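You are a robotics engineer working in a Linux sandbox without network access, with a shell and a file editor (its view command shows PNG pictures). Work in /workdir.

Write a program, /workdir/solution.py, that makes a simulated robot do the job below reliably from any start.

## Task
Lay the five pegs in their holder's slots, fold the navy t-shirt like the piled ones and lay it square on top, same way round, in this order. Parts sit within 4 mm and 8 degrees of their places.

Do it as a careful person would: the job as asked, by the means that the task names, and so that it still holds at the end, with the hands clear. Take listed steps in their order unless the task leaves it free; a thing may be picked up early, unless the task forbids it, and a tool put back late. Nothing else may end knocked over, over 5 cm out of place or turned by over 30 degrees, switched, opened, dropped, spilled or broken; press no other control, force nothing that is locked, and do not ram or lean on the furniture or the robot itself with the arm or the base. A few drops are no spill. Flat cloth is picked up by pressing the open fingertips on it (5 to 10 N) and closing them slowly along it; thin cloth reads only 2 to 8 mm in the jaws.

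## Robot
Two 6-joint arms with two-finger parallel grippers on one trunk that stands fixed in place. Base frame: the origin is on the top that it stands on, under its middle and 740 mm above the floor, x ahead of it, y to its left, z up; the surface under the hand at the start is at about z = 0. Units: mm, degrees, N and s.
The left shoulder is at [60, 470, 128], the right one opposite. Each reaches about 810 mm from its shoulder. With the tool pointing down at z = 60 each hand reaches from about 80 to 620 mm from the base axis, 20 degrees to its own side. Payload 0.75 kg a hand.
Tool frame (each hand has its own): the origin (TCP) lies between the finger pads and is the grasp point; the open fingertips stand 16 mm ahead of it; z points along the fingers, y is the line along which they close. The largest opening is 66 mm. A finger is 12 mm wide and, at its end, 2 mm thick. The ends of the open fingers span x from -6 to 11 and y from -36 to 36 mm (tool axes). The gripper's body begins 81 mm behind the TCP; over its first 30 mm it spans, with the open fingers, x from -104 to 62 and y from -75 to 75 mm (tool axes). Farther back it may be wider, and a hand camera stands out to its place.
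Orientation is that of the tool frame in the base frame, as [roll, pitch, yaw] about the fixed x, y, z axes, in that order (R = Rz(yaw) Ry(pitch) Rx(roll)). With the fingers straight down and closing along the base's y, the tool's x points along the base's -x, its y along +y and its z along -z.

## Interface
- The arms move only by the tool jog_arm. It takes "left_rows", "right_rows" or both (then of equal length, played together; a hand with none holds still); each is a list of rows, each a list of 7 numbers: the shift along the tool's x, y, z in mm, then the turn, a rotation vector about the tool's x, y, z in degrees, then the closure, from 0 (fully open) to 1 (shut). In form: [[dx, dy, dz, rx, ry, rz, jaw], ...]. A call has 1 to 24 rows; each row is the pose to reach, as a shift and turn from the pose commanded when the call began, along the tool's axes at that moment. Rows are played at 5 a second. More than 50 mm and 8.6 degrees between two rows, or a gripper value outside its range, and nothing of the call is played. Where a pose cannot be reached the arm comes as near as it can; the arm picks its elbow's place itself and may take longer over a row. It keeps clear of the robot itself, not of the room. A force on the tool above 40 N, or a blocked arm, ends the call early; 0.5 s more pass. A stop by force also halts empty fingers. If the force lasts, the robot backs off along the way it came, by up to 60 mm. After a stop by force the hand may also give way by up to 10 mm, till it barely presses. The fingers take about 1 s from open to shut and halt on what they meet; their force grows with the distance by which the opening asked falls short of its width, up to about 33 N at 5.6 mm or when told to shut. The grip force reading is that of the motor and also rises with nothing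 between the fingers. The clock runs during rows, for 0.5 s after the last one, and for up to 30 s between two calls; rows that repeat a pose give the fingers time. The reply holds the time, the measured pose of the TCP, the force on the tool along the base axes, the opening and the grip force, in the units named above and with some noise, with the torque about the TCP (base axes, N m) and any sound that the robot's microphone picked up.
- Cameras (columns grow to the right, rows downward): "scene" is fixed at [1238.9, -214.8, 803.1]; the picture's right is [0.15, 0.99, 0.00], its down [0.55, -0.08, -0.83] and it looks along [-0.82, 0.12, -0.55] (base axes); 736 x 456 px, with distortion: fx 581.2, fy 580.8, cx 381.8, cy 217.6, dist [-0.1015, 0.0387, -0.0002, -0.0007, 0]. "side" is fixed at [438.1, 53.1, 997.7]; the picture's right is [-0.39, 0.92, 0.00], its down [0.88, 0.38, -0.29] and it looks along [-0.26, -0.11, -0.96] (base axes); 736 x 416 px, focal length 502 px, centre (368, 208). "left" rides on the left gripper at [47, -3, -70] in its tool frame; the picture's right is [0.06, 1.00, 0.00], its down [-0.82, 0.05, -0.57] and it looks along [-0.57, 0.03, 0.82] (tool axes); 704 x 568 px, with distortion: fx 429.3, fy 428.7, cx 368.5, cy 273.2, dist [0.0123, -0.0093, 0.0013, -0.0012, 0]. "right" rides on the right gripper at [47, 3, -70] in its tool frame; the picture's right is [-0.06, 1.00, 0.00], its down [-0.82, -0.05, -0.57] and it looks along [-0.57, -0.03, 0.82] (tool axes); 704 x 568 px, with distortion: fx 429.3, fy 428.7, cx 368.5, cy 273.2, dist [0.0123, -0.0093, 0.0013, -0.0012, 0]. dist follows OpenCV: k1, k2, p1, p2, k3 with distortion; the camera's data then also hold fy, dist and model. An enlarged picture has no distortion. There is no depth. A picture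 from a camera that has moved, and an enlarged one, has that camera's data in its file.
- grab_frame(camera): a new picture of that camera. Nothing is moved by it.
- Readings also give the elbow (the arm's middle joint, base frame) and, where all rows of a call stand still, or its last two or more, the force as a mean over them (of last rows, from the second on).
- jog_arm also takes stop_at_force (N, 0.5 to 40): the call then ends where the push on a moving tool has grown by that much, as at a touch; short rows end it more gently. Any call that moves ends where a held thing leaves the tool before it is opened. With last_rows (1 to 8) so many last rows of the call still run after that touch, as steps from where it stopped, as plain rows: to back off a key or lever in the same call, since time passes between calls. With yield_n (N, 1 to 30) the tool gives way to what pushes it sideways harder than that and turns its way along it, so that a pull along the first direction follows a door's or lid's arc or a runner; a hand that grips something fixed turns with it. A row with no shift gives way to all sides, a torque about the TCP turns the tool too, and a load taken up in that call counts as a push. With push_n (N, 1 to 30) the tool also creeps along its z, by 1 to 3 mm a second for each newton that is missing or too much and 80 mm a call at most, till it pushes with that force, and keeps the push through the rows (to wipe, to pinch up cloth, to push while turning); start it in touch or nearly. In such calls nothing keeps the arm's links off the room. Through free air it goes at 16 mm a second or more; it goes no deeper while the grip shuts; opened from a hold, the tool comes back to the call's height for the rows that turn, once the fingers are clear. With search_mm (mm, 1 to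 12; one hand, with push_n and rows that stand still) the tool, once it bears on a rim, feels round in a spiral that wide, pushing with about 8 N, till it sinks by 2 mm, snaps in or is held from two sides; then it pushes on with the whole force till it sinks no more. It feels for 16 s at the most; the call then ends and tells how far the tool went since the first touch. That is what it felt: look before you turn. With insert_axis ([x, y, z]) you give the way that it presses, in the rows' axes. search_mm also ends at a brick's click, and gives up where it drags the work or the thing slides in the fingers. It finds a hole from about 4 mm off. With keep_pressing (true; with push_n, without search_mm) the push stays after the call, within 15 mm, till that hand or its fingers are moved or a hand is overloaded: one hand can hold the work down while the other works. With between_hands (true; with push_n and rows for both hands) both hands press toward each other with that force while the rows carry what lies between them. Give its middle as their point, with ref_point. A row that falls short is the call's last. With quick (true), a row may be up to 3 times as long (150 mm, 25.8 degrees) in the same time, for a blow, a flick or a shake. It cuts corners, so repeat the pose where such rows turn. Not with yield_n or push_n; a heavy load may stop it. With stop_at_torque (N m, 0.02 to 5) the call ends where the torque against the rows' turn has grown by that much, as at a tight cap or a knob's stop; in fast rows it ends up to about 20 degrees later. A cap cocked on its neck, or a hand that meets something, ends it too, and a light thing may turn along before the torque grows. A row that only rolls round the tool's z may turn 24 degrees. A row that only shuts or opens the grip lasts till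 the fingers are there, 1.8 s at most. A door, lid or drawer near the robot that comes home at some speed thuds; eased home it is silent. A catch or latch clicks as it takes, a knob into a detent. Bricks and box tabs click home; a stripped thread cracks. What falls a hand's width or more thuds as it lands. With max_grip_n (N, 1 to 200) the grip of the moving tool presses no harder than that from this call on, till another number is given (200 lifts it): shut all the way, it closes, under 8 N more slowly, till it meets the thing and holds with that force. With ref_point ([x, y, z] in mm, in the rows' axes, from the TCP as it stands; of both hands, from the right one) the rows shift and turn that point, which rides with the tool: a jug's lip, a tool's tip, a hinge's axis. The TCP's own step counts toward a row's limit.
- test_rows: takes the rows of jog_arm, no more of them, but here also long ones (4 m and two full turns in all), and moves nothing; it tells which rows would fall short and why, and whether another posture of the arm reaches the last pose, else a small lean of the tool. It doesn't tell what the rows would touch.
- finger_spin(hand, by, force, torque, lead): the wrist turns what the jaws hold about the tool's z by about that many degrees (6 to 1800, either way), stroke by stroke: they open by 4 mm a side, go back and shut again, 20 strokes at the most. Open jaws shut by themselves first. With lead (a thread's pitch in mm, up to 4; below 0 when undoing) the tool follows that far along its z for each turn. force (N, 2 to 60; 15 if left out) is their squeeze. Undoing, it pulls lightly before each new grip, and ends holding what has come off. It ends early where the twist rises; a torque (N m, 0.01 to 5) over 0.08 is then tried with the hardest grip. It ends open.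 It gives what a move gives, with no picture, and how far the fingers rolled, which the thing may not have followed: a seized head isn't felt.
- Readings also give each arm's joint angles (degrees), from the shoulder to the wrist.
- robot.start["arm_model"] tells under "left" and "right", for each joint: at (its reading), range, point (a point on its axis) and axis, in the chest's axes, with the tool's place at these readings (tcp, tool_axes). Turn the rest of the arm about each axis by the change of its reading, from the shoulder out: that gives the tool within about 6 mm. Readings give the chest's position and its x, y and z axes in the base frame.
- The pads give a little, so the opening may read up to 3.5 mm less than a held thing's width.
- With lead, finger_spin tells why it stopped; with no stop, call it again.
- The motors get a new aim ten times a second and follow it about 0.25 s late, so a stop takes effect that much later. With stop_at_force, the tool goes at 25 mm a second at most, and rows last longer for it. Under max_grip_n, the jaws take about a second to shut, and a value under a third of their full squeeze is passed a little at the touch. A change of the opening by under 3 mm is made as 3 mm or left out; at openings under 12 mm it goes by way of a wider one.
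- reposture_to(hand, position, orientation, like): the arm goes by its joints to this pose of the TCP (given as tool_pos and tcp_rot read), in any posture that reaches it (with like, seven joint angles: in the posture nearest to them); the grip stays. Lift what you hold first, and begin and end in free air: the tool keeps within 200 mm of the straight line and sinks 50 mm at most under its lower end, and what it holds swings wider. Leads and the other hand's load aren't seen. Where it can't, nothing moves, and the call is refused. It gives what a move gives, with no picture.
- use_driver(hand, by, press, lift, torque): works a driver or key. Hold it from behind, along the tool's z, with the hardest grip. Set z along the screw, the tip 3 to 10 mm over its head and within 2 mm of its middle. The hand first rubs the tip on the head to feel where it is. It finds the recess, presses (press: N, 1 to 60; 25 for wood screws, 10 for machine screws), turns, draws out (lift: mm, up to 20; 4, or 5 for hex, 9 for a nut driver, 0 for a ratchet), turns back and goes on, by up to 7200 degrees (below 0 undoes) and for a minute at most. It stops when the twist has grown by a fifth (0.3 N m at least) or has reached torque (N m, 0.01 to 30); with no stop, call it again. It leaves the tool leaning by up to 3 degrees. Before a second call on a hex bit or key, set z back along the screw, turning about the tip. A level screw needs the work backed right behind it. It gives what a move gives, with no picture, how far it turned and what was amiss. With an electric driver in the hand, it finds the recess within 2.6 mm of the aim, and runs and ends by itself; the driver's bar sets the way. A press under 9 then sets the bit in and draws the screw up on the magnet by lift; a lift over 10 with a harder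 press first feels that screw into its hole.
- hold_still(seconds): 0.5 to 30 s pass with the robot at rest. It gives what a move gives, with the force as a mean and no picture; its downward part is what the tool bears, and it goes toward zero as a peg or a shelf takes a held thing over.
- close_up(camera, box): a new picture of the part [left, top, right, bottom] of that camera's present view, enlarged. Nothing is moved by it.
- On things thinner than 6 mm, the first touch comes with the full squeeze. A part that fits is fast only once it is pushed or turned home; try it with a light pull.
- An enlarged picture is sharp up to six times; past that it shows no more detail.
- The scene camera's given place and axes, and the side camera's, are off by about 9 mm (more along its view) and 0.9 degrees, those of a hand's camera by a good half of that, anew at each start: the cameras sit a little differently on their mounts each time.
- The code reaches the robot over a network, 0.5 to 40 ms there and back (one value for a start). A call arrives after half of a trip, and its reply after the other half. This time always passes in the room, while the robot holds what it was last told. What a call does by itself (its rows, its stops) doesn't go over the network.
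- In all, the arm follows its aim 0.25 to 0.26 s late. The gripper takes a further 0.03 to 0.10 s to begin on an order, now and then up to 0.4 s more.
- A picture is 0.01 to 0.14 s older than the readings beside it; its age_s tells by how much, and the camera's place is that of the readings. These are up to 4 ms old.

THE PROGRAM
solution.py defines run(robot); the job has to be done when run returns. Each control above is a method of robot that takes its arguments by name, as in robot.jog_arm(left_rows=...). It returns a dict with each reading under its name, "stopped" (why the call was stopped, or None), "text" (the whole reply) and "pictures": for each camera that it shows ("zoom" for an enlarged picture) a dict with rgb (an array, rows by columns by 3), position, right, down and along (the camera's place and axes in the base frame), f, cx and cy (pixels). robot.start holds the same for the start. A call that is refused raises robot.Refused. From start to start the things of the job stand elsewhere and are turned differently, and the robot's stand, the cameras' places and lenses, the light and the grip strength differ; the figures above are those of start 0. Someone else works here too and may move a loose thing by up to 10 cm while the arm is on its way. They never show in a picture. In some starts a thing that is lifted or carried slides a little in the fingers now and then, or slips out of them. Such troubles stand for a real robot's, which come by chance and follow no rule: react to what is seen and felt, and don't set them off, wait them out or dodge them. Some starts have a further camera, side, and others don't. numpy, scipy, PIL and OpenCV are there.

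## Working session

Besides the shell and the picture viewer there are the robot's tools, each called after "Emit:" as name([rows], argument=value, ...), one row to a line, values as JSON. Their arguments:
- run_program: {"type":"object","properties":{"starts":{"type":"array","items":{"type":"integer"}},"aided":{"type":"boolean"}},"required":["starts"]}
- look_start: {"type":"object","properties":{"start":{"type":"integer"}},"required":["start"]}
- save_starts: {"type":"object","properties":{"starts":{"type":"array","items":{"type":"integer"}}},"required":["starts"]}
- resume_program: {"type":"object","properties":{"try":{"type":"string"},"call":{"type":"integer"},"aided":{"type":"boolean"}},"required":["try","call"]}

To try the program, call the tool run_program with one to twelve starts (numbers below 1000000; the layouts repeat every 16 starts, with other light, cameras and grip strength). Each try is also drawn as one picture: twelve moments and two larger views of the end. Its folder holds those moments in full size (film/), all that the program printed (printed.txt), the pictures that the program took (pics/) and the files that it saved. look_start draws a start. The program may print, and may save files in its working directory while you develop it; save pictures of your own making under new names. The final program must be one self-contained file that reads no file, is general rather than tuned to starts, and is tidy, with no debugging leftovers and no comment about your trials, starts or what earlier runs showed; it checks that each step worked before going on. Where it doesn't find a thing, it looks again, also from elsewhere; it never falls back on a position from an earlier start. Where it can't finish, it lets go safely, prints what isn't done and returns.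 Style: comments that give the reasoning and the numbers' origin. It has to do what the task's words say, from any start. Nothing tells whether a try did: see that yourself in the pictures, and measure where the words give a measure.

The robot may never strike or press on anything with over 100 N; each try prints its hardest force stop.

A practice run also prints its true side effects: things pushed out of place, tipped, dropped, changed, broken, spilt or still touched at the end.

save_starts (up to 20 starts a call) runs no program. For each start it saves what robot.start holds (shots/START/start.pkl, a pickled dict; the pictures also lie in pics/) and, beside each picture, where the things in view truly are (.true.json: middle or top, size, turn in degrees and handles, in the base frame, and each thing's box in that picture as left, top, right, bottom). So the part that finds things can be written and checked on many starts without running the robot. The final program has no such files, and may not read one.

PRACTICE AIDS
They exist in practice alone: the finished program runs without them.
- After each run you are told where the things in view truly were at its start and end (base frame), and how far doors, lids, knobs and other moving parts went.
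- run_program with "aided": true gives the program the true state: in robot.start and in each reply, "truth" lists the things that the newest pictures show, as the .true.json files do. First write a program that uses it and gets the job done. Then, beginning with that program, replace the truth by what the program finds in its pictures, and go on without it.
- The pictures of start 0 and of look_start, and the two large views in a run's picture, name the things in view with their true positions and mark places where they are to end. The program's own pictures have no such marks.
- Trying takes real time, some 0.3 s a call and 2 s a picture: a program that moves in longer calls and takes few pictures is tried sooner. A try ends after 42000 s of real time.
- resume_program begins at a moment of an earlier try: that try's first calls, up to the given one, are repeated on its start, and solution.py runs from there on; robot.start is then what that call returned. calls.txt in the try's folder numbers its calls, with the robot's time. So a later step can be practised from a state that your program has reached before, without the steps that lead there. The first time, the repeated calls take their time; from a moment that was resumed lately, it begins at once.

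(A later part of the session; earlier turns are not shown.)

```bash
cd /workdir && cat src/50_pegs.py src/90_run.py src/dev.py
```

```text
# ---------------------------------------------------------------------- pegs

class PegJob:
    """Lays the pegs in the slots with the right hand; the left hands on what only it reaches."""

    GRIP_HEIGHT = 6.5  # the fingertips take the peg's upper 9.5 mm, so they need not enter a slot
    HOVER = 60.0
    SIDE_LOOKS = ((200, -100), (480, -100), (480, -400), (250, -300), (250, 150), (480, 150),
                  (300, 380))

    def __init__(self, cell):
        self.cell, self.hands, self.eyes = cell, cell.hands, cell.eyes
        self.right = cell.right
        self.holder = self.eyes.holder()
        self.filled = [False] * len(SLOT_OFFSETS)
        self.loose = []
        self.scene = None
        self.failures = []  # where grips have failed, so that other pegs go first

    def run(self):
        """True once a look shows a peg down in each slot."""
        for _ in range(30):
            try:
                self.survey()
                if all(self.filled):
                    return True
                self.move_one()
            except Setback as setback:
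                print("pegs:", setback)
                self.free_hands()
        return False

    def free_hands(self):
        """Set down what a hand still holds, where it is, and rise."""
        for arm in self.hands.both:
            if arm.aim["opening"] < 5 and arm.width > 10:
                place = arm.aim["tip"]
                self.hands.go(arm, step(at_height(place, self.grip_height(place))),
                              stop_at_force=12)
            self.hands.go(arm, step(opening=max(30, arm.aim["opening"])), self.cell.rise_step(arm))

    # ---- looking

    def slot(self, number):
        return nudged(self.holder, (0, SLOT_OFFSETS[number], SLOT_FLOOR, 0, 0, 0))

    def over_holder(self, place, margin=0.0):
        local = carry(inverse(self.holder), at_height(place, 0))[:2]
        return bool(np.all(np.abs(local) < HOLDER_SIZE / 2 + margin))

    def grip_height(self, place):
        return RIM + 2.5 if self.over_holder(place, 12) else self.GRIP_HEIGHT

    def survey(self):
        """Find the holder, the slots that are filled and the pegs that are still loose."""
        self.cell.rest(self.cell.left)
        views = self.inspect_holder()
        self.filled = [self.is_seated(views, number) for number in range(len(SLOT_OFFSETS))]
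        log("filled", self.filled, "holder", self.holder[:3, 3], round(yaw_of(self.holder), 1))  #dev
        if all(self.filled):
            return
        self.loose = []
        self.scene = self.eyes.look("scene")
        for view in views + [self.scene]:
            self.note_pegs(view)
        for place in self.SIDE_LOOKS:
            if self.loose:
                return
            self.note_pegs(self.look_at(place), least=0.3)
        if not self.loose:
            raise Setback("no loose peg is to be seen")

    def look_at(self, place):
        arm, other = self.hands.both[::1 if place[1] > 0 else -1]
        self.cell.rest(other)
        return self.cell.view_from(arm, vantage(arm, place, 260))

    def inspect_holder(self):
        """Two close views of the holder from different sides, each placed by the holder."""
        places = itertools.cycle(self.SIDE_LOOKS)
        for attempt in range(12):
            if self.holder is not None:
                views = self.views_of_holder()
                if views:
                    return views
            if self.holder is None:
                if attempt % 3 == 0:
                    self.cell.rest(*self.hands.both)
                    found = find_holder(self.eyes.look("scene"))
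                else:
                    found = find_holder(self.look_at(next(places)))
                self.holder = found and found[0]
        raise Setback("the holder is not to be seen")

    def views_of_holder(self):
        """The views, or None if the holder is not where it was."""
        self.cell.rest(self.cell.left)
        centre, views = self.holder[:2, 3], []
        yaws = sorted((yaw_of(self.holder) + turn for turn in range(0, 360, 90)),
                      key=lambda yaw: abs(wrap(yaw - self.right.aim["yaw"])))
        for yaw in yaws:
            pose_step = vantage(self.right, centre, 170, wrap(yaw - self.right.bearing(centre)))
            if not pose_step:
                continue
            view = self.cell.view_from(self.right, pose_step)
            found = find_holder(view, self.holder)
            if not found or norm(found[0][:2, 3] - centre) > (6 if views else 25):
                self.holder = found and self.same_way_round(found[0])
                return None
            seen = self.same_way_round(found[0])
            if not views:
                centre, self.holder = seen[:2, 3], flat(seen[:2, 3], yaw_of(seen))
            view.pose = self.holder @ inverse(seen) @ view.pose
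            views.append(view)
            if len(views) == 2:
                return views
        return None

    def same_way_round(self, pose):
        """The holder looks the same from both sides; its slots keep their numbers."""
        return nudged(pose, (0, 0, 0, 0, 0, 180 * (pose[:2, 0] @ self.holder[:2, 0] < 0)))

    def is_seated(self, views, number):
        """Whether both ends of a peg, as the two views' rays place them, are down in the slot."""
        slot = self.slot(number)
        patches = [PegPatch(view, carry(slot, (0, 0, PEG_TOP)), 55, lowest=6) for view in views]
        if any(patch.judge(slot)[0] < 0.25 for patch in patches):
            return False
        fits = [[patch.fit(nudged(slot, (0, 0, 0, 0, 0, turn)), (4, 4, 0, 0, 6, 6))
                 for patch in patches] for turn in (0, 180)]
        poses = max(fits, key=lambda pair: sum(sum(patch.judge(pose))
                                               for patch, pose in zip(patches, pair)))
        eyes = [view.pose[:3, 3] for view in views]
        ends = np.array([meeting_point(eyes, [carry(pose, (x, 0, PEG_TOP)) for pose in poses])
                         for x in (-38, 38)])
        misses = np.abs(carry(inverse(slot), ends)) - (38, 0, PEG_TOP)
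        seen = min(patch.judge(pose)[0] for patch, pose in zip(patches, poses))
        log("  slot", number, round(seen, 2), misses[0], misses[1])  #dev
        # An end on the rim is 9 mm high; the narrow nose has room to swing.
        return bool(seen > 0.5 and np.all(np.abs(misses) < [(4, 3.5, 4), (4, 8, 4)]))

    def note_pegs(self, view, least=0.5):
        taken = [self.slot(number) for number in np.flatnonzero(self.filled)]
        for pose, _ in find_pegs(view, least):
            if self.over_holder(pose[:2, 3]):
                if view is self.scene:
                    continue  # too slanting a view to tell a seated peg from another
                pose = self.raised(view, pose)
            if all(norm(pose[:2, 3] - other[:2, 3]) > 14 for other in taken + self.loose):
                self.loose.append(pose)

    def raised(self, view, pose):
        """A peg found over the holder lies on it, between its floor and its rim."""
        height = (SLOT_FLOOR + RIM) / 2
        place = view.locate(view.project(carry(pose, (0, 0, 10))), height + 10)[0]
        return flat(place, yaw_of(pose), height)

    # ---- choosing

    def best_grip(self, arm, peg):
        """The cheapest way to take the peg across its waist, as (cost, yaw, pitch, roll).

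        A lean along the peg does no harm; one across it rolls the peg in the fingers.
        """
        grips = sorted((abs(pitch + 1) + 3 * abs(roll) + abs(wrap(yaw - arm.bearing(peg[:2, 3]))) / 40,
                        yaw, pitch, roll)
                       for yaw in (yaw_of(peg), yaw_of(peg) + 180)
                       for pitch in range(-35, 36, 5) for roll in range(-15, 16, 5))
        for cost, yaw, pitch, roll in grips:
            lean = pitch * toward(yaw) + roll * toward(yaw + 90)
            if all(arm.reaches(tool_pose(at_height(peg[:2, 3], z), yaw, lean)) for z in (3, 40)):
                return cost, yaw, pitch, roll
        return None

    def move_one(self):
        def trouble(peg):
            tried = sum(norm(peg[:2, 3] - place) < 20 for place in self.failures)
            return (not self.over_holder(peg[:2, 3]), tried, norm(peg[:2, 3] - self.holder[:2, 3]))
        peg = min(self.loose, key=trouble)
        self.failures.append(peg[:2, 3])
        grips = {arm: self.best_grip(arm, peg) for arm in self.hands.both}
        costs = {arm: grip[0] + (22 if arm is self.cell.left else 0)
                 for arm, grip in grips.items() if grip}
        if not costs:
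            raise Setback("a peg is out of reach")
        arm = min(costs, key=costs.get)
        log("peg", peg[:3, 3], round(yaw_of(peg)), arm.name, grips[arm])  #dev
        if arm is not self.right:
            self.cell.rest(self.right)
        held = self.pick(arm, peg)
        target = self.choose_slot(held) if arm is self.right else None
        if target is None:
            self.hand_on(arm, held, peg)
        else:
            self.seat(held, *target)
        self.failures.pop()

    def carrying_step(self, held, place):
        """The step that gives the held peg this level pose."""
        tool = place @ inverse(held)
        tilt = np.degrees(np.arccos(np.clip(-tool[2, 2], -1, 1)))
        lean = tilt * toward(heading(tool[:2, 2]))
        upright = frame(turn=(-lean[1], lean[0], 0)) @ tool
        return step(carry(tool, TIP), yaw_of(upright) + 180, lean)

    def choose_slot(self, held):
        """An empty slot and the way round that the hand reaches with least roll of the wrist."""
        choices = []
        for number, turn in itertools.product(range(len(SLOT_OFFSETS)), (0, 180)):
            tools = [nudged(self.slot(number), (0, 0, z, 0, 0, turn)) @ inverse(held)
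                     for z in (0, 50)]
            roll = abs(self.right.joints_for(tools[0])[5])
            if not self.filled[number] and roll < 155 and all(map(self.right.reaches, tools)):
                choices.append((roll // 30, number, turn))
        return min(choices)[1:] if choices else None

    def near_cloth(self, places, radius):
        ring = radius * np.array([(0, 0)] + [toward(angle) for angle in range(0, 360, 30)])
        grid = at_height(np.asarray(places)[:, None, :2] + ring, 10)
        return self.scene.sample(self.scene.navy, grid).max(1) > 0.5

    def carry_height(self, start, end):
        """Low, so that a peg that slips does not fall far; 115 mm clears the heaped shirt."""
        line = np.linspace(start[:2], end[:2], 30)
        line = line[np.linalg.norm(line - start[:2], axis=1) > 40]
        return 115.0 if len(line) and self.near_cloth(line, 30).any() else 50.0

    # ---- handling

    def pick(self, arm, peg):
        """Take the peg; returns its pose in the tool frame."""
        self.hands.go(arm, self.cell.rise_step(arm))
        for _ in range(3):
            grip = self.best_grip(arm, peg)
            if not grip:
                raise Setback("a peg is out of reach")
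            _, yaw, pitch, roll = grip
            lean = pitch * toward(yaw) + roll * toward(yaw + 90)
            # The hand backs off along its fingers, which keeps the peg in view.
            back = at_height(peg[:2, 3], 0) - self.HOVER * tool_pose((0, 0, 0), yaw, lean)[:3, 2]
            high = at_height(back, 130 if norm(back[:2] - arm.tip[:2]) > 60 else back[2])
            self.hands.go(arm, step(high, yaw, lean, FULL_OPENING), step(back), step(rows=1))
            seen = self.sight_peg(arm, peg)
            stayed = (norm(seen[:2, 3] - peg[:2, 3]) < 20
                      and abs(wrap(yaw_of(seen) - yaw_of(peg), 180)) < 15)
            peg = seen
            if stayed:
                break
        yaw += wrap(yaw_of(peg) - yaw, 180)
        lean = pitch * toward(yaw) + roll * toward(yaw + 90)
        grip_point = at_height(peg[:2, 3], self.grip_height(peg[:2, 3]))
        # 32 mm leaves 7 mm on each side, and keeps off what lies next to the peg.
        self.hands.go(arm, step(grip_point + (0, 0, 18), yaw, lean, 32), stride=25)
        self.hands.settle(arm, 2.0)
        self.hands.go(arm, step(grip_point, rows=2))
        self.hands.settle(arm, 2.0, tries=1)
        self.hands.go(arm, step(opening=0))
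        expected = inverse(tool_pose(arm.tip, yaw, pitch * toward(yaw))) @ peg
        expected[1, 3] = 0
        self.hands.go(arm, step(grip_point + (0, 0, 40)), stride=20)
        return self.peg_in_hand(self.eyes.look(arm.name), expected)

    def sight_peg(self, arm, peg):
        view = self.eyes.look(arm.name)
        pegs = [self.raised(view, pose) if self.over_holder(pose[:2, 3]) else pose
                for pose, _ in find_pegs(view, least=0.3)]
        if not self.over_holder(peg[:2, 3]):
            pegs = [pose for pose in pegs if not self.over_holder(pose[:2, 3])]
        if not pegs:
            raise Setback("the peg is no longer there")
        seen = min(pegs, key=lambda pose: norm(pose[:2, 3] - peg[:2, 3]))
        log("  sighted", seen[:3, 3], round(yaw_of(seen), 1), truth_near(seen))  #dev
        return seen

    def peg_in_hand(self, view, expected):
        """The peg's pose in the tool frame, which shows whether it has slid or gone."""
        if not 12 < view.camera.arm.width < 24:
            raise Setback("the fingers hold no peg")
        pose = view.tool @ expected
        patch = PegPatch(view, carry(pose, (0, 0, 10)), pale=True)
        for _ in range(4):
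            before, pose = pose, patch.fit(pose, (8, 1, 3, 0.5, 5, 2))
            if norm(pose[:3, 3] - before[:3, 3]) < 1.5:
                break
        seen, clear = patch.judge(pose)
        change = inverse(view.tool @ expected) @ pose  #dev
        log("  in hand", round(seen, 2), round(clear, 2), change[:3, 3], turn_of(change))  #dev
        if seen < 0.5:
            raise Setback("the peg lies askew in the fingers")
        return inverse(view.tool) @ pose

    def travel(self, arm, held, place):
        height = self.carry_height(arm.aim["tip"], place[:3, 3])
        over = place.copy()
        over[2, 3] = height
        if not self.hands.go(arm, step(at_height(arm.aim["tip"], height)),
                             self.carrying_step(held, over), self.carrying_step(held, place),
                             stride=30) and arm.width < 12:
            raise Setback("the peg slipped out")

    def hand_on(self, arm, held, peg):
        """Lay the peg on a clear spot from which the right hand takes it upright."""
        spots = np.array(list(itertools.product(range(170, 460, 30), range(-340, 61, 30))), float)
        spots = spots[~self.near_cloth(spots, 35) & ~self.near_cloth(spots, 70)]
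        others = [other[:2, 3] for other in self.loose if other is not peg]
        spots = [spot for spot in spots if not self.over_holder(spot, 55)
                 and 220 < norm(spot - self.right.shoulder[:2]) < 560]
        spots.sort(key=lambda spot: norm(spot - peg[:2, 3])
                   + sum(20 * max(0, 85 - norm(spot - other)) for other in others))
        for spot, turn in itertools.product(spots, range(0, 360, 30)):
            place = flat(spot, yaw_of(peg) + wrap(turn), 1.5)
            if all(arm.reaches(nudged(place, (0, 0, z, 0, 0, 0)) @ inverse(held)) for z in (0, 50)):
                break
        else:
            raise Setback("there is no clear spot for the peg")
        self.travel(arm, held, nudged(place, (0, 0, 15, 0, 0, 0)))
        self.hands.settle(arm, 3)
        self.hands.go(arm, self.carrying_step(held, place), step(rows=2), step(opening=34),
                      step(at_height(spot, 60)), stride=15)

    def seat(self, held, number, turn):
        """Steer the peg into its slot by one camera that sees both.

        The slot leaves the prongs 1.5 mm on a side, which no reading is good for.
        """
        arm = self.right

        def target(height):
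            return nudged(self.slot(number), (0, 0, height - SLOT_FLOOR, 0, 0, turn))

        def observe(search=False):
            """The errors of the peg's tail and nose along the slot's axes."""
            nonlocal held
            view = self.eyes.look(arm.name)
            held = self.peg_in_hand(view, held)
            sizes = (4, 4, 3, 0.4, 0.4, 2)
            level = flat(self.holder[:2, 3], yaw_of(self.holder), self.holder[2, 3])
            found = None if search else fit_holder(view, level, sizes, (2.5, 2, 1.5, 1))
            found = found or find_holder(view, level, sizes)
            if not found:
                raise Setback("the holder is hidden or gone")
            self.holder = self.same_way_round(found[0])
            ends = carry(inverse(target(0)) @ view.tool @ held, [(-38, 0, 0), (38, 0, 0)])
            ends -= [(-38, 0, 0), (38, 0, 0)]
            log("  servo", ends[0], ends[1], "holder", self.holder[:3, 3], len(found[1]))  #dev
            return ends

        self.travel(arm, held, target(50))
        for attempt in range(4):
            before = self.holder[:2, 3].copy()
            observe(search=True)
            if norm(self.holder[:2, 3] - before) < 15:
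                break
            self.hands.go(arm, self.carrying_step(held, target(50)), stride=20)
        height = RIM + 12
        for _ in range(16):
            self.hands.go(arm, self.carrying_step(held, target(height)), stride=6)
            if height > RIM:
                self.hands.settle(arm, 0.7 if height < RIM + 5 else 2.0, tries=2)
            tail, nose = observe()
            if max(tail[2], nose[2]) < RIM - 3.5:
                break
            lined_up = (abs(tail[0]) < 1.1 and abs(tail[1]) < 0.8 and abs(nose[1]) < 2.5
                        and max(tail[2], nose[2]) < RIM + 5)
            # 8 mm up, the peg is nearly down and the fingertips are level with the rim.
            height = 8 if lined_up else RIM + 2
        else:
            raise Setback("the peg does not go into its slot")
        self.hands.go(arm, step(opening=arm.width + 6), step(arm.aim["tip"] + (0, 0, 30)), stride=15)


def run(robot):
    cell = Cell(robot)
    dev_start(cell)  #dev
    cell.calibrate()
    done = PegJob(cell).run()
    cell.rest(*cell.hands.both)
    print("done", done)
    dev_save(cell)  #dev
# ---- development only
import time, pickle, builtins
np.set_printoptions(precision=1, suppress=True, linewidth=220)
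LOG=open('log.txt','w',buffering=1); T0=time.time(); DEV={}
def log(*a): LOG.write(' '.join(map(str,a))+'\n')
def print(*a): builtins.print(*a); log('PRINT',*a)
def log_move(arm,reply,n):
    extra=[l for l in reply['text'].split('\n') if not l.startswith(('clock','left_','right_','chest','left joints','right joints'))]
    log(f"    t={reply['clock']} w={time.time()-T0:.0f} #{DEV.get('calls')} n={n} {arm.name[0]} tip={arm.tip} miss={arm.miss()} F={arm.force} w={arm.width}",*(['!!',reply['stopped'],extra] if reply['stopped'] or extra else []))
class Spy:
    def __init__(s,robot): s._r=robot
    def __getattr__(s,k):
        v=getattr(s._r,k)
        if k in('start','Refused'): return v
        def call(**kw):
            r=v(**kw); DEV['calls']=DEV.get('calls',0)+1
            if r.get('truth'):
                for t in r['truth']:
                    if t['name']!='line peg': DEV[t['name']]=t
                DEV['truth']=r['truth']
            if k in('grab_frame','close_up'): log('    pic',DEV['calls'],kw['camera'])
            return r
        return call
def dev_start(cell):
    cell.robot=cell.hands.robot=cell.eyes.robot=Spy(cell.robot); DEV['truth0']=DEV['truth']=cell.robot.start.get('truth') or []
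    for t in DEV['truth']: DEV[t['name']]=t
def truth_near(pose):
    T=[t for t in DEV['truth'] if t['name']=='line peg']
    if T:
        t=min(T,key=lambda t:norm(pose[:2,3]-t['centre'][:2])); return 'err',pose[:2,3]-t['centre'][:2],round(wrap(yaw_of(pose)-t['yaw']),1)
def log_calibration(cell):
    for c in cell.eyes.cameras.values(): log('CAL',c.name,c.errors,c.wood.round(2).tolist(),c in cell.eyes.fingertips)
    for k,(kind,p) in enumerate(cell.eyes.landmarks):
        T=[t for t in DEV['truth0'] if t['name']==('line peg' if kind=='peg' else 'peg holder')]
        t=min(T,key=lambda t:norm(p[:2]-t['centre'][:2])) if T else None
        log('CAL',kind,p,[sum(s[1]==k and s[0].camera is c for s in cell.eyes.sightings) for c in cell.eyes.cameras.values()],'err',t and p[:2]-t['centre'][:2])
def dev_save(cell,name='state',**more):
    pickle.dump(dict(arms={a.name:dict(errors=a.errors,trim=a.trim,command=a.command,aim=a.aim,mount=a.mount) for a in cell.hands.both},
        cams={n:dict(errors=c.errors,wood_samples=c.wood_samples,fingers=c.fingers) for n,c in cell.eyes.cameras.items()},more=more,calls=DEV.get('calls')),open(name+'.pkl','wb'))
    log('SAVED',name,'after call',DEV.get('calls'))
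```

```bash
cd /workdir && cat src/30_sight.py src/40_calibration.py
```

```text
# ------------------------------------------------------------------ pictures

def picture_pose(picture):
    pose = frame(picture["position"])
    axes = np.column_stack([picture["right"], picture["down"], picture["along"]])
    pose[:3, :3] = Rotation.from_matrix(axes).as_matrix()
    return pose


def blurred(image, sigma):
    return cv2.GaussianBlur(np.asarray(image, np.float32), (0, 0), sigma)


def disc(radius):
    return cv2.getStructuringElement(cv2.MORPH_ELLIPSE, (2 * radius + 1,) * 2)


def grown(mask, radius):
    return cv2.dilate(mask.astype(np.uint8), disc(radius)) > 0


class Camera:
    """A camera with what has been learnt about it: its errors and its colour of wood."""

    def __init__(self, name, arm=None):
        self.name, self.arm = name, arm
        # A hand camera's errors are its arm's; the fixed one is off by 9 mm and 0.9 degrees.
        self.errors = arm.errors if arm else np.zeros(6)
        self.error_sizes = Arm.ERROR_SIZES if arm else np.array([8, 8, 14, 0.8, 0.8, 0.8])
        self.wood_samples = []
        self.fingers = None  # the pixels that the open fingers hide

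    def learn_wood(self, view):
        """The table is the only large thing with clearly less blue than red."""
        wood = (view.blueness < -0.45) & (view.smooth[..., 1] > 60)
        if wood.mean() > 0.1:
            self.wood_samples.append([np.median(view.redness[wood]),
                                      np.median(view.blueness[wood])])

    @property
    def wood(self):
        return np.median(self.wood_samples or [[0.28, -0.75]], axis=0)


class View:
    """One picture: its geometry, and its pixels sorted by colour.

    Exposure and colour cast differ between cameras, so colours are told apart by the
    logarithms of channel ratios, counted from those of the wood in the same camera.
    """

    def __init__(self, camera, picture):
        self.camera = camera
        self.rgb = picture["rgb"]
        self.matrix = np.array([[picture["f"], 0, picture["cx"]],
                                [0, picture.get("fy", picture["f"]), picture["cy"]], [0, 0, 1]])
        self.distortion = np.array(picture.get("dist", np.zeros(5)), float)
        self.given = picture_pose(picture)
        if camera.arm:
            self.joints = camera.arm.joints_for(self.given @ inverse(camera.arm.mount))
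            self.torques = weight_torques(self.joints)
        self.place()

    def pose_with(self, errors):
        arm = self.camera.arm
        if not arm:
            return nudged(self.given, errors)
        return nudged(arm.true_pose(self.joints, self.torques, errors) @ arm.mount, errors[15:])

    def place(self):
        """Apply the camera's errors as now known."""
        self.pose = self.pose_with(self.camera.errors)

    @property
    def tool(self):
        """The pose of the tool that carried the camera."""
        return self.camera.arm.true_pose(self.joints, self.torques, self.camera.errors)

    def project(self, points, pose=None):
        """Pixels of points; what lies behind or far beside the camera lands far outside."""
        pose = self.pose if pose is None else pose
        local = (np.asarray(points, float) - pose[:3, 3]) @ pose[:3, :3]
        depth = np.maximum(local[..., 2], 1e-3)
        x, y = np.clip(local[..., 0] / depth, -1.5, 1.5), np.clip(local[..., 1] / depth, -1.5, 1.5)
        k1, k2, p1, p2 = self.distortion[:4]
        square = x * x + y * y
        gain = 1 + k1 * square + k2 * square ** 2
        bent = np.stack([x * gain + 2 * p1 * x * y + p2 * (square + 2 * x * x),
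                         y * gain + p1 * (square + 2 * y * y) + 2 * p2 * x * y], -1)
        return bent * np.diag(self.matrix)[:2] + self.matrix[:2, 2]

    def locate(self, pixels, z):
        """Where the pixels' rays meet the level z."""
        pixels = np.asarray(pixels, float).reshape(-1, 1, 2)
        rays = at_height(cv2.undistortPoints(pixels, self.matrix, self.distortion)[:, 0], 1)
        rays = rays @ self.pose[:3, :3].T
        eye = self.pose[:3, 3]
        return eye + rays * ((z - eye[2]) / np.minimum(rays[:, 2], -1e-3))[:, None]

    def pixels_per_mm(self, point):
        return self.matrix[0, 0] / max(20.0, (point - self.pose[:3, 3]) @ self.pose[:3, 2])

    def sample(self, image, points):
        """The image's values at a grid of points; zero outside the picture."""
        pixels = self.project(points).astype(np.float32)
        return cv2.remap(np.asarray(image, np.float32), pixels[..., 0], pixels[..., 1],
                         cv2.INTER_LINEAR)

    @cached_property
    def smooth(self):
        return blurred(self.rgb, 0.7) + 4  # the 4 keeps grain in the dark from making colour

    @cached_property
    def redness(self):
        return np.log(self.smooth[..., 0] / self.smooth[..., 1])

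    @cached_property
    def blueness(self):
        return np.log(self.smooth[..., 2] / self.smooth[..., 0])

    @cached_property
    def lit(self):
        """Not the black arms, the navy cloth or deep shadow."""
        red = self.smooth[..., 0]
        return red > 0.26 * np.percentile(red[::4, ::4], 90)

    @cached_property
    def orange(self):
        """From 0 for wood to 1 for a peg, which is about 0.45 redder."""
        return np.clip((self.redness - self.camera.wood[0] - 0.1) / 0.25, 0, 1) * self.lit

    @cached_property
    def pale_orange(self):
        """The same for a peg off the wood, whose faces pale where they mirror the holder."""
        return np.clip((self.redness - self.camera.wood[0] - 0.04) / 0.15, 0, 1) * self.lit

    @cached_property
    def grey(self):
        """The holder and the top of the pile, which are about 0.55 bluer than wood."""
        return (self.blueness > self.camera.wood[1] + 0.3) & self.lit & ~self.navy

    @cached_property
    def navy(self):
        return blurred(self.blueness, 0.8) > self.camera.wood[1] + 0.85


# ------------------------------------------------- finding pegs and the holder

# Both as measured in the hand camera. The holder's x runs along its slots.
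HOLDER_SIZE = np.array([92.0, 176.0])
RIM = 15.0
SLOT_SIZE = np.array([80.0, 26.0])
SLOT_OFFSETS = 34.0 * np.arange(-2, 3)
SLOT_FLOOR = 6.0
# A peg lies on its side, nose along +x. Its silhouette is made of the jaws and the two
# prongs, each convex and 13 mm high; its core holds the grey spring, gaps and pale faces.
PEG_HEIGHT = 16.0
PEG_BOTTOM, PEG_TOP = 1.6, 14.4
PEG_PARTS = ([(-3.5, 7.45), (20, 8.5), (38.1, 5), (38.1, -5), (20, -8.5), (-3.5, -7.45)],
             [(-38.1, 11.4), (-3.5, 7.45), (-3.5, 2.85), (-38.1, 7.8)],
             [(-38.1, -11.4), (-3.5, -7.45), (-3.5, -2.85), (-38.1, -7.8)])
PEG_CORE = ([(-35, 8.3), (-3.5, 5), (-3.5, -5), (-35, -8.3)],
            [(-3.5, 5), (20, 5.8), (35, 2.6), (35, -2.6), (20, -5.8), (-3.5, -5)])
# Where things may be: x and y from, x and y to.
WORK_AREA = np.array([[20.0, -640.0], [640.0, 820.0]])


def in_work_area(place):
    return bool(np.all((WORK_AREA[0] < place[:2]) & (place[:2] < WORK_AREA[1])))


class PegPatch:
    """The part of a picture round a peg, at 1 px per mm, to match a peg's silhouette with."""

    FINE = 4  # silhouettes are drawn this much finer and then averaged down

    def __init__(self, view, centre, reach=75, lowest=PEG_BOTTOM, pale=False):
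        self.view = view
        self.parts, self.core = ([np.vstack([at_height(part, lowest), at_height(part, PEG_TOP)])
                                  for part in parts] for parts in (PEG_PARTS, PEG_CORE))
        self.scale = 1 / view.pixels_per_mm(centre)
        self.size = 2 * reach
        self.shift = reach - self.scale * view.project(centre)
        warp = np.column_stack([np.eye(2) * self.scale, self.shift])
        self.orange, self.known = (
            cv2.warpAffine(blurred(image, max(0.3, 0.4 / self.scale)), warp, (self.size,) * 2)
            for image in (view.pale_orange if pale else view.orange, view.lit))

    def draw(self, pose, parts=None):
        canvas = np.zeros((self.size * self.FINE,) * 2, np.uint8)
        for part in parts or self.parts:
            pixels = self.view.project(carry(pose, part)) * self.scale + self.shift
            fine = np.round(16 * ((pixels + 0.5) * self.FINE - 0.5)).astype(np.int32)
            cv2.fillConvexPoly(canvas, cv2.convexHull(fine), 255, shift=4)
        return cv2.resize(canvas, (self.size,) * 2, interpolation=cv2.INTER_AREA) / np.float32(255)

    def search(self, centre):
        """The level pose that covers most orange and least else, in steps of 15 degrees."""
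        evidence = blurred(2 * self.orange - self.known, 1.5)
        best, margin = (-np.inf, None), self.size // 2 - 50
        for yaw in range(0, 360, 15):
            pose = flat(centre, yaw, centre[2] - PEG_HEIGHT / 2)
            template = self.draw(pose)[margin:-margin, margin:-margin]
            _, score, _, corner = cv2.minMaxLoc(cv2.matchTemplate(evidence, template, cv2.TM_CCORR))
            if score > best[0]:
                pixel = self.view.project(centre) + (np.array(corner) - margin) / self.scale
                best = (score, flat(self.view.locate(pixel, centre[2])[0], yaw, pose[2, 3]))
        return best[1]

    def fit(self, pose, sizes):
        """Gauss-Newton on the silhouette; sizes tell how far each number may be off."""
        sizes = np.array(sizes, float)
        free, change = np.flatnonzero(sizes), np.zeros(6)
        for sigma in (3, 3, 2, 1.3, 1, 0.8, 0.8):
            weight = 1 - self.draw(nudged(pose, change), self.core) * (sigma < 2.5)

            def misfit(trial):
                drawn = self.draw(nudged(pose, trial))
                return blurred(weight * (drawn * self.known - self.orange), sigma).ravel()
            slopes = np.column_stack([misfit(change + delta) - misfit(change - delta)
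                                      for delta in 0.5 * np.eye(6)[free]])
            prior = 3 / sizes[free] ** 2
            change[free] -= np.linalg.solve(slopes.T @ slopes + np.diag(prior),
                                            slopes.T @ misfit(change) + prior * change[free])
        return nudged(pose, change)

    def judge(self, pose):
        """The share of the silhouette that is orange, and of a band round it that is not."""
        drawn = self.draw(pose)
        band = (grown(drawn > 0.5, 5) & ~grown(drawn > 0.5, 2)) * self.known
        return (float((drawn * self.orange).sum() / max(drawn.sum(), 1)),
                1 - float((band * self.orange).sum() / max(band.sum(), 1)))


def find_pegs(view, least=0.6):
    """Pegs lying on the table, as (pose, share of it that is seen)."""
    solid = grown(view.orange > 0.6, 1).astype(np.uint8)
    count, labels, stats, middles = cv2.connectedComponentsWithStats(solid)
    pegs = []
    for label in range(1, count):
        centre = view.locate(middles[label], PEG_HEIGHT / 2)[0]
        # A peg covers 900 to 1900 mm2, by the view; two may touch.
        area = stats[label, cv2.CC_STAT_AREA] / view.pixels_per_mm(centre) ** 2
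        if not (in_work_area(centre) and 300 < area < 5000):
            continue
        patch = PegPatch(view, centre, reach=100 if area > 2000 else 75)
        for _ in range(2):
            pose = patch.fit(patch.search(centre), (15, 15, 0, 0, 0, 15))
            seen, clear = patch.judge(pose)
            if seen < least or clear < 0.7:
                break
            if all(norm(pose[:2, 3] - other[:2, 3]) > 12 for other, _ in pegs):
                pegs.append((pose, seen))
            if area < 2000:
                break
            rest = ~grown(patch.draw(pose) > 0.5, 1)
            patch.orange, patch.known = patch.orange * rest, patch.known * rest
    return pegs


def rim_edges():
    """Points along the edges of the holder's top, and the way from the rim across each."""
    points, normals = [], []
    outlines = [(0, HOLDER_SIZE, 1)] + [(offset, SLOT_SIZE, -1) for offset in SLOT_OFFSETS]
    for (offset, size, outward), axis, side in itertools.product(outlines, (0, 1), (-1, 1)):
        across, along = side * np.eye(3)[axis], np.eye(3)[1 - axis]
        half = size[1 - axis] / 2 - 4
        for place in np.linspace(-half, half, int(half / 2.5) + 1):
            points.append(across * size[axis] / 2 + along * place + (0, offset, RIM))
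            normals.append(across * outward)
    return np.array(points), np.array(normals)


def fit_holder(view, pose, sizes, ranges=(4, 3, 2, 1.5, 1)):
    """Fit the rims' edges, searched for within ranges (mm) of where they should be.

    Returns the pose and the edge points that bear it out, or None.
    """
    points, normals = rim_edges()
    sizes, change = np.array(sizes, float) + 1e-4, np.zeros(6)
    # The rims are the bluest thing about; an edge against a peg is no rim's.
    blue = np.log(view.smooth[..., 2])
    blocked = grown(view.pale_orange > 0.7, 2).astype(np.float32)
    for reach in ranges:
        now = nudged(pose, change)
        reach = max(reach, 2 / view.pixels_per_mm(now[:3, 3]))
        offsets = np.linspace(-reach, reach, 25)
        lines = carry(now, points[:, None] + offsets[:, None] * normals[:, None])
        pixels = view.project(lines)
        drop = -np.gradient(map_coordinates(blue, pixels.T[::-1], order=1).T, axis=1)
        drop = cv2.blur(drop, (3, 1))
        edge, every = drop.argmax(1), np.arange(len(points))
        found = pixels[every, edge]
        usable = ((edge > 0) & (edge < 24) & (np.maximum(drop, 0).sum(1) > 0.08)
                  & (map_coordinates(blocked, found.T[::-1], order=1, cval=1) < 0.5)
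                  & (view.sample(view.grey, lines[:, :1])[:, 0] > 0.5))
        if usable.sum() < 25:
            return None
        along = view.project(carry(now, points + np.cross(normals, (0, 0, 1)))) - pixels[:, 12]
        across = along[usable, ::-1] * (1, -1) / np.linalg.norm(along[usable], axis=1)[:, None]
        noise = max(0.4, 0.2 * view.pixels_per_mm(now[:3, 3]))

        def misfit(trial):
            shown = view.project(carry(nudged(pose, trial), points[usable]))
            return ((shown - found[usable]) * across).sum(1) / noise
        change = sizes * least_squares(lambda scaled: np.r_[misfit(scaled * sizes), 3 * scaled],
                                       change / sizes, loss="soft_l1", f_scale=1.5).x
    good = np.abs(misfit(change)) < 2
    if good.mean() < 0.6 or (np.abs(normals[usable][good]).sum(0)[:2] < 4).any():
        return None
    return nudged(pose, change), points[usable][good]


def search_holder(view, area=WORK_AREA):
    """The holder's rough pose: bright rims in a grey oblong, in the picture seen from above."""
    cell = 2.0
    grid = np.stack(np.meshgrid(*(np.arange(low, high, cell) for low, high in area.T)), -1)
    grid = at_height(grid, RIM)
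    known = view.sample(view.lit & (view.orange < 0.5), grid)
    blue = view.sample(np.log(view.smooth[..., 2]), grid)
    ridges = np.clip(blue - blurred(blue * known, 2.5) / (blurred(known, 2.5) + 1e-3), -0.15, 0.15)
    grey = view.sample(view.grey, grid)
    layers = np.dstack([ridges * grey / 0.15, 2 * grey - known]).astype(np.float32)
    half = 56
    local = cell * np.stack(np.meshgrid(*[np.arange(-half, half + 1)] * 2), -1)
    best = (0, None)
    for yaw in range(0, 180, 4):
        x, y = np.abs(local @ toward(yaw)), np.abs(local @ toward(yaw + 90))
        beyond = np.maximum(x - HOLDER_SIZE[0] / 2, y - HOLDER_SIZE[1] / 2)
        slot = (x < SLOT_SIZE[0] / 2) & (np.abs(wrap(y, 34)) < SLOT_SIZE[1] / 2)
        rims = (beyond < 0) & ~slot
        template = np.dstack([4 * (rims - blurred(rims, 2.5)) * (beyond < 0),
                              1.0 * (beyond < 0) - 2 * ((beyond > 0) & (beyond < 14))])
        scores = cv2.matchTemplate(layers, template.astype(np.float32), cv2.TM_CCORR)
        _, score, _, (column, row) = cv2.minMaxLoc(scores)
        if score > best[0]:
            best = (score, flat(grid[row + half, column + half], yaw))
    return best[1]


def find_holder(view, near=None, sizes=(8, 8, 3, 0.7, 0.7, 5)):
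    """The holder's pose and its edge points that were seen, or None."""
    area = WORK_AREA if near is None else near[:2, 3] + np.array([[-240], [240]])
    rough = search_holder(view, area)
    return None if rough is None else fit_holder(view, rough, sizes)


# --------------------------------------------------------------- calibration

# The way from a hand's camera through between its fingertips, in the tool frame.
SIGHT_LINE = np.array([-0.45, 0, 0.89])
POLE_CLEARANCE = 150.0  # the trunk is a pole on the base axis; a hand is 104 mm to its side


def vantage(arm, target, distance, turn=0.0, lean=0.0):
    """A step that shows the target between the open fingers, this far beyond them.

    turn counts from the arm's bearing, and lean away from its shoulder.
    """
    bearing = arm.bearing(target)
    for extra in sorted(range(-30, 60, 3), key=abs):
        leaned = (lean + extra) * toward(bearing)
        sight = tool_pose((0, 0, 0), bearing + turn, leaned)[:3, :3] @ SIGHT_LINE
        tip = at_height(target, 0) - distance * sight
        if (tip[2] > 130 and tip[0] > 90 and norm(tip[:2]) > POLE_CLEARANCE + 30
                and norm(tip[:2] - arm.shoulder[:2]) > 190
                and arm.reaches(tool_pose(tip, bearing + turn, leaned))):
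            return step(tip, bearing + turn, leaned, FULL_OPENING)
    return None


def fingertip_corners(dark):
    """Pixels of the two corners of each fingertip, from the mask of the open fingers."""
    rows, columns = np.nonzero(dark)
    pixels, corners = np.column_stack([columns, rows]), []
    for inward, half in ((1, columns < dark.shape[1] / 2), (-1, columns >= dark.shape[1] / 2)):
        finger = pixels[half & (rows < dark.shape[0] / 2)]
        for way in ((0.8 * inward, -0.6), (inward, 0.12)):
            reach = finger @ way
            corners.append(finger[reach > reach.max() - 0.7].mean(0) + 0.7 * np.array(way))
    return np.array(corners)


class Eyes:
    """The three cameras that every start has, and the errors of their readings.

    The readings put a hand's camera up to 6 degrees wrong. Pegs and holder lie still on
    the table, so seeing them from several postures tells those errors, by least squares.
    """

    def __init__(self, robot, hands):
        self.robot = robot
        self.cameras = {arm.name: Camera(arm.name, arm) for arm in hands.both}
        self.cameras["scene"] = Camera("scene")
        for name, camera in self.cameras.items():
            camera.learn_wood(View(camera, robot.start["pictures"][name]))
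        self.views = []
        self.landmarks = []  # (kind, [x, y, yaw])
        self.sightings = []  # (view, landmark's number, its points, their pixels, noise in px)
        self.fingertips = {}  # camera: (view, points in the tool frame, their pixels)

    def look(self, name):
        picture = self.robot.grab_frame(camera=name)["pictures"][name]
        return View(self.cameras[name], picture)

    def study(self, view):
        """Add what a view shows to the evidence, and improve the errors by it."""
        view.camera.learn_wood(view)
        self.views.append(view)
        self._record(view)
        self._solve()

    def conclude(self):
        """Find the fingertips, then measure all views anew with the errors taken out."""
        for camera in self.cameras.values():
            views = [view for view in self.views if view.camera is camera]
            if camera.arm and len(views) > 2:
                self._find_fingers(camera, views)
        self._solve()
        self.sightings = []
        for view in self.views:
            self._record(view)
        self._solve()

    def holder(self):
        poses = [flat(place, place[2]) for kind, place in self.landmarks if kind == "holder"]
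        return poses[-1] if poses else None

    def pegs(self):
        return [place[:2] for kind, place in self.landmarks if kind == "peg"]

    def _find_fingers(self, camera, views):
        # The fingers are what stays dark, and in place, in every picture.
        shades = [view.smooth[..., 0] / np.percentile(view.smooth[::4, ::4, 0], 90)
                  for view in views]
        dark = np.sort(shades, axis=0)[-2] < 0.55
        _, labels = cv2.connectedComponents(dark.astype(np.uint8))
        middle = dark.shape[0] // 2
        dark &= np.isin(labels, labels[middle - 40:middle + 80, [0, -1]])
        camera.fingers = grown(dark, 4)
        points = [(TIP[0] + along, side * FULL_OPENING / 2, TIP[2])
                  for side in (-1, 1) for along in (4.9, -4.9)]
        try:
            pixels = fingertip_corners(dark)
        except ValueError:
            return
        if np.abs(views[0].project(carry(views[0].tool, points)) - pixels).max() < 80:
            self.fingertips[camera] = (views[0], np.array(points), pixels)

    def _record(self, view):
        seen = []
        for pose, share in find_pegs(view, least=0.72):
            seen.append(("peg", pose, np.array([(-25.0, 0, 8), (25, 0, 8)]), 1.0))
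        found = find_holder(view, sizes=(8, 8, 15, 3, 3, 5))
        if found and len(found[1]) > 110:
            pose, edges = found
            corners = edges[[np.argmax(edges @ (x, y, 0)) for x in (-1, 1) for y in (-1, 1)]]
            seen.append(("holder", pose, corners, 0.3))
        for (kind, pose, points, blur), number in zip(seen, self._identify(seen)):
            pixels = view.project(carry(pose, points))
            if number is None:
                number = len(self.landmarks)
                self.landmarks.append((kind, np.array([*pose[:2, 3], yaw_of(pose)])))
            elif abs(wrap(yaw_of(pose) - self.landmarks[number][1][2])) > 90:
                points = points * (-1, -1, 1)  # the holder looks the same from both sides
            noise = 0.3 + blur * view.pixels_per_mm(pose[:3, 3])
            self.sightings.append((view, number, points, pixels, noise))

    def _identify(self, seen):
        """Each thing's landmark, under the one shift of the view that pairs up most."""
        pairs = [(index, number, place[:2] - pose[:2, 3])
                 for index, (kind, pose, _, _) in enumerate(seen)
                 for number, (sort, place) in enumerate(self.landmarks)
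                 if kind == sort and norm(place[:2] - pose[:2, 3]) < 80
                 and abs(wrap(place[2] - yaw_of(pose), 360 if kind == "peg" else 180)) < 14]
        best, numbers = 0, {}
        for _, _, shift in pairs:
            agreed = {index: number for index, number, gap in pairs if norm(gap - shift) < 28}
            if len(agreed) - norm(shift) / 90 > best:
                best, numbers = len(agreed) - norm(shift) / 90, agreed
        return [numbers.get(index) for index in range(len(seen))]

    def _solve(self):
        cameras = list(self.cameras.values())
        sizes = np.concatenate([camera.error_sizes for camera in cameras])
        cuts = np.cumsum([len(camera.errors) for camera in cameras])

        def misfit(unknowns):
            scaled, places = unknowns[:cuts[-1]], unknowns[cuts[-1]:].reshape(-1, 3)
            errors = dict(zip(cameras, np.split(scaled * sizes, cuts[:-1])))
            poses = {view: view.pose_with(errors[view.camera]) for view in self.views}
            things = [flat(place, place[2]) for place in places]
            terms = [(view.project(carry(things[number], points), poses[view]) - pixels) / noise
                     for view, number, points, pixels, noise in self.sightings]
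            for camera, (view, points, pixels) in self.fingertips.items():
                mount = nudged(camera.arm.mount, errors[camera][15:])
                terms.append((view.project(points, mount) - pixels) / 1.5)
            terms = np.concatenate([np.zeros((0, 2))] + terms)
            # Far misses count for little: the thing may have been moved in between.
            misses = np.linalg.norm(terms, axis=1, keepdims=True) + 1e-9
            return np.r_[(terms * 3 * np.sqrt(np.log1p((misses / 3) ** 2)) / misses).ravel(), scaled]

        guess = np.concatenate([camera.errors / camera.error_sizes for camera in cameras]
                               + [place for _, place in self.landmarks])
        result = least_squares(misfit, guess, max_nfev=25, ftol=1e-3)
        log("solve", len(self.sightings), len(self.landmarks), round(result.cost, 1), result.nfev)  #dev
        errors = np.split(result.x[:cuts[-1]] * sizes, cuts[:-1])
        for camera, solved in zip(cameras, errors):
            camera.errors[:] = solved
        for (_, place), solved in zip(self.landmarks, result.x[cuts[-1]:].reshape(-1, 3)):
            place[:] = solved
        for view in self.views:
            view.place()


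class Cell:
    """The robot with its hands and eyes."""

    # Views for the calibration, as distance, turn and lean: the wrist's errors only part
    # from the camera's when it rolls, and the shoulder's from the elbow's when the reach varies.
    STUDY_VIEWS = ((330, 0, 0), (270, 80, 0), (200, 0, -25), (270, -80, 0), (220, -140, 20),
                   (380, 0, 25), (200, 30, 10))

    def __init__(self, robot):
        self.robot = robot
        self.hands = Hands(robot)
        self.eyes = Eyes(robot, self.hands)
        self.left, self.right = self.hands.both

    def rest_step(self, arm):
        """Ahead of the arm's own shoulder and high: clear of the other arm and of the view."""
        return step((270, arm.side * 500, 300), 0, (0, 0), FULL_OPENING)

    def rest(self, *arms):
        """Raise these hands and take them aside."""
        paths = {}
        for arm in arms:
            if norm(arm.aim["tip"] - self.rest_step(arm)["tip"]) > 1:
                paths[arm] = [self.rise_step(arm), self.rest_step(arm)]
        if paths:
            self.hands.move(paths, stride=46)

    def rise_step(self, arm, height=130):
        tip = arm.aim["tip"]
        return step(at_height(tip, max(tip[2], height)))

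    def view_from(self, arm, pose_step):
        # The step is held for two rows more, since a picture is older than its readings.
        self.hands.go(arm, self.rise_step(arm), pose_step, step(rows=2), stride=46)
        return self.eyes.look(arm.name)

    def calibrate(self):
        for arm in self.hands.both:
            self.hands.anchor(arm)
        self.rest(*self.hands.both)
        self.eyes.study(self.eyes.look("scene"))
        for arm in self.hands.both:
            for number, (distance, turn, lean) in enumerate(self.STUDY_VIEWS):
                target = self._study_target(arm, number)
                pose_step = vantage(arm, target, distance, turn * arm.side, lean)
                if pose_step:
                    self.eyes.study(self.view_from(arm, pose_step))
            self.rest(arm)
        self.eyes.conclude()
        log_calibration(self)  #dev

    def _study_target(self, arm, number):
        """The holder or the nearest pegs by turns; failing both, the table ahead."""
        holder, pegs = self.eyes.holder(), self.eyes.pegs()
        if holder is not None and number % 3 != 1 and norm(holder[:2, 3] - arm.shoulder[:2]) < 680:
            return holder[:2, 3]
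        pegs.sort(key=lambda place: norm(place - arm.shoulder[:2]))
        return np.mean(pegs[:3], axis=0) if pegs else np.array([350, 150.0 * arm.side])
```

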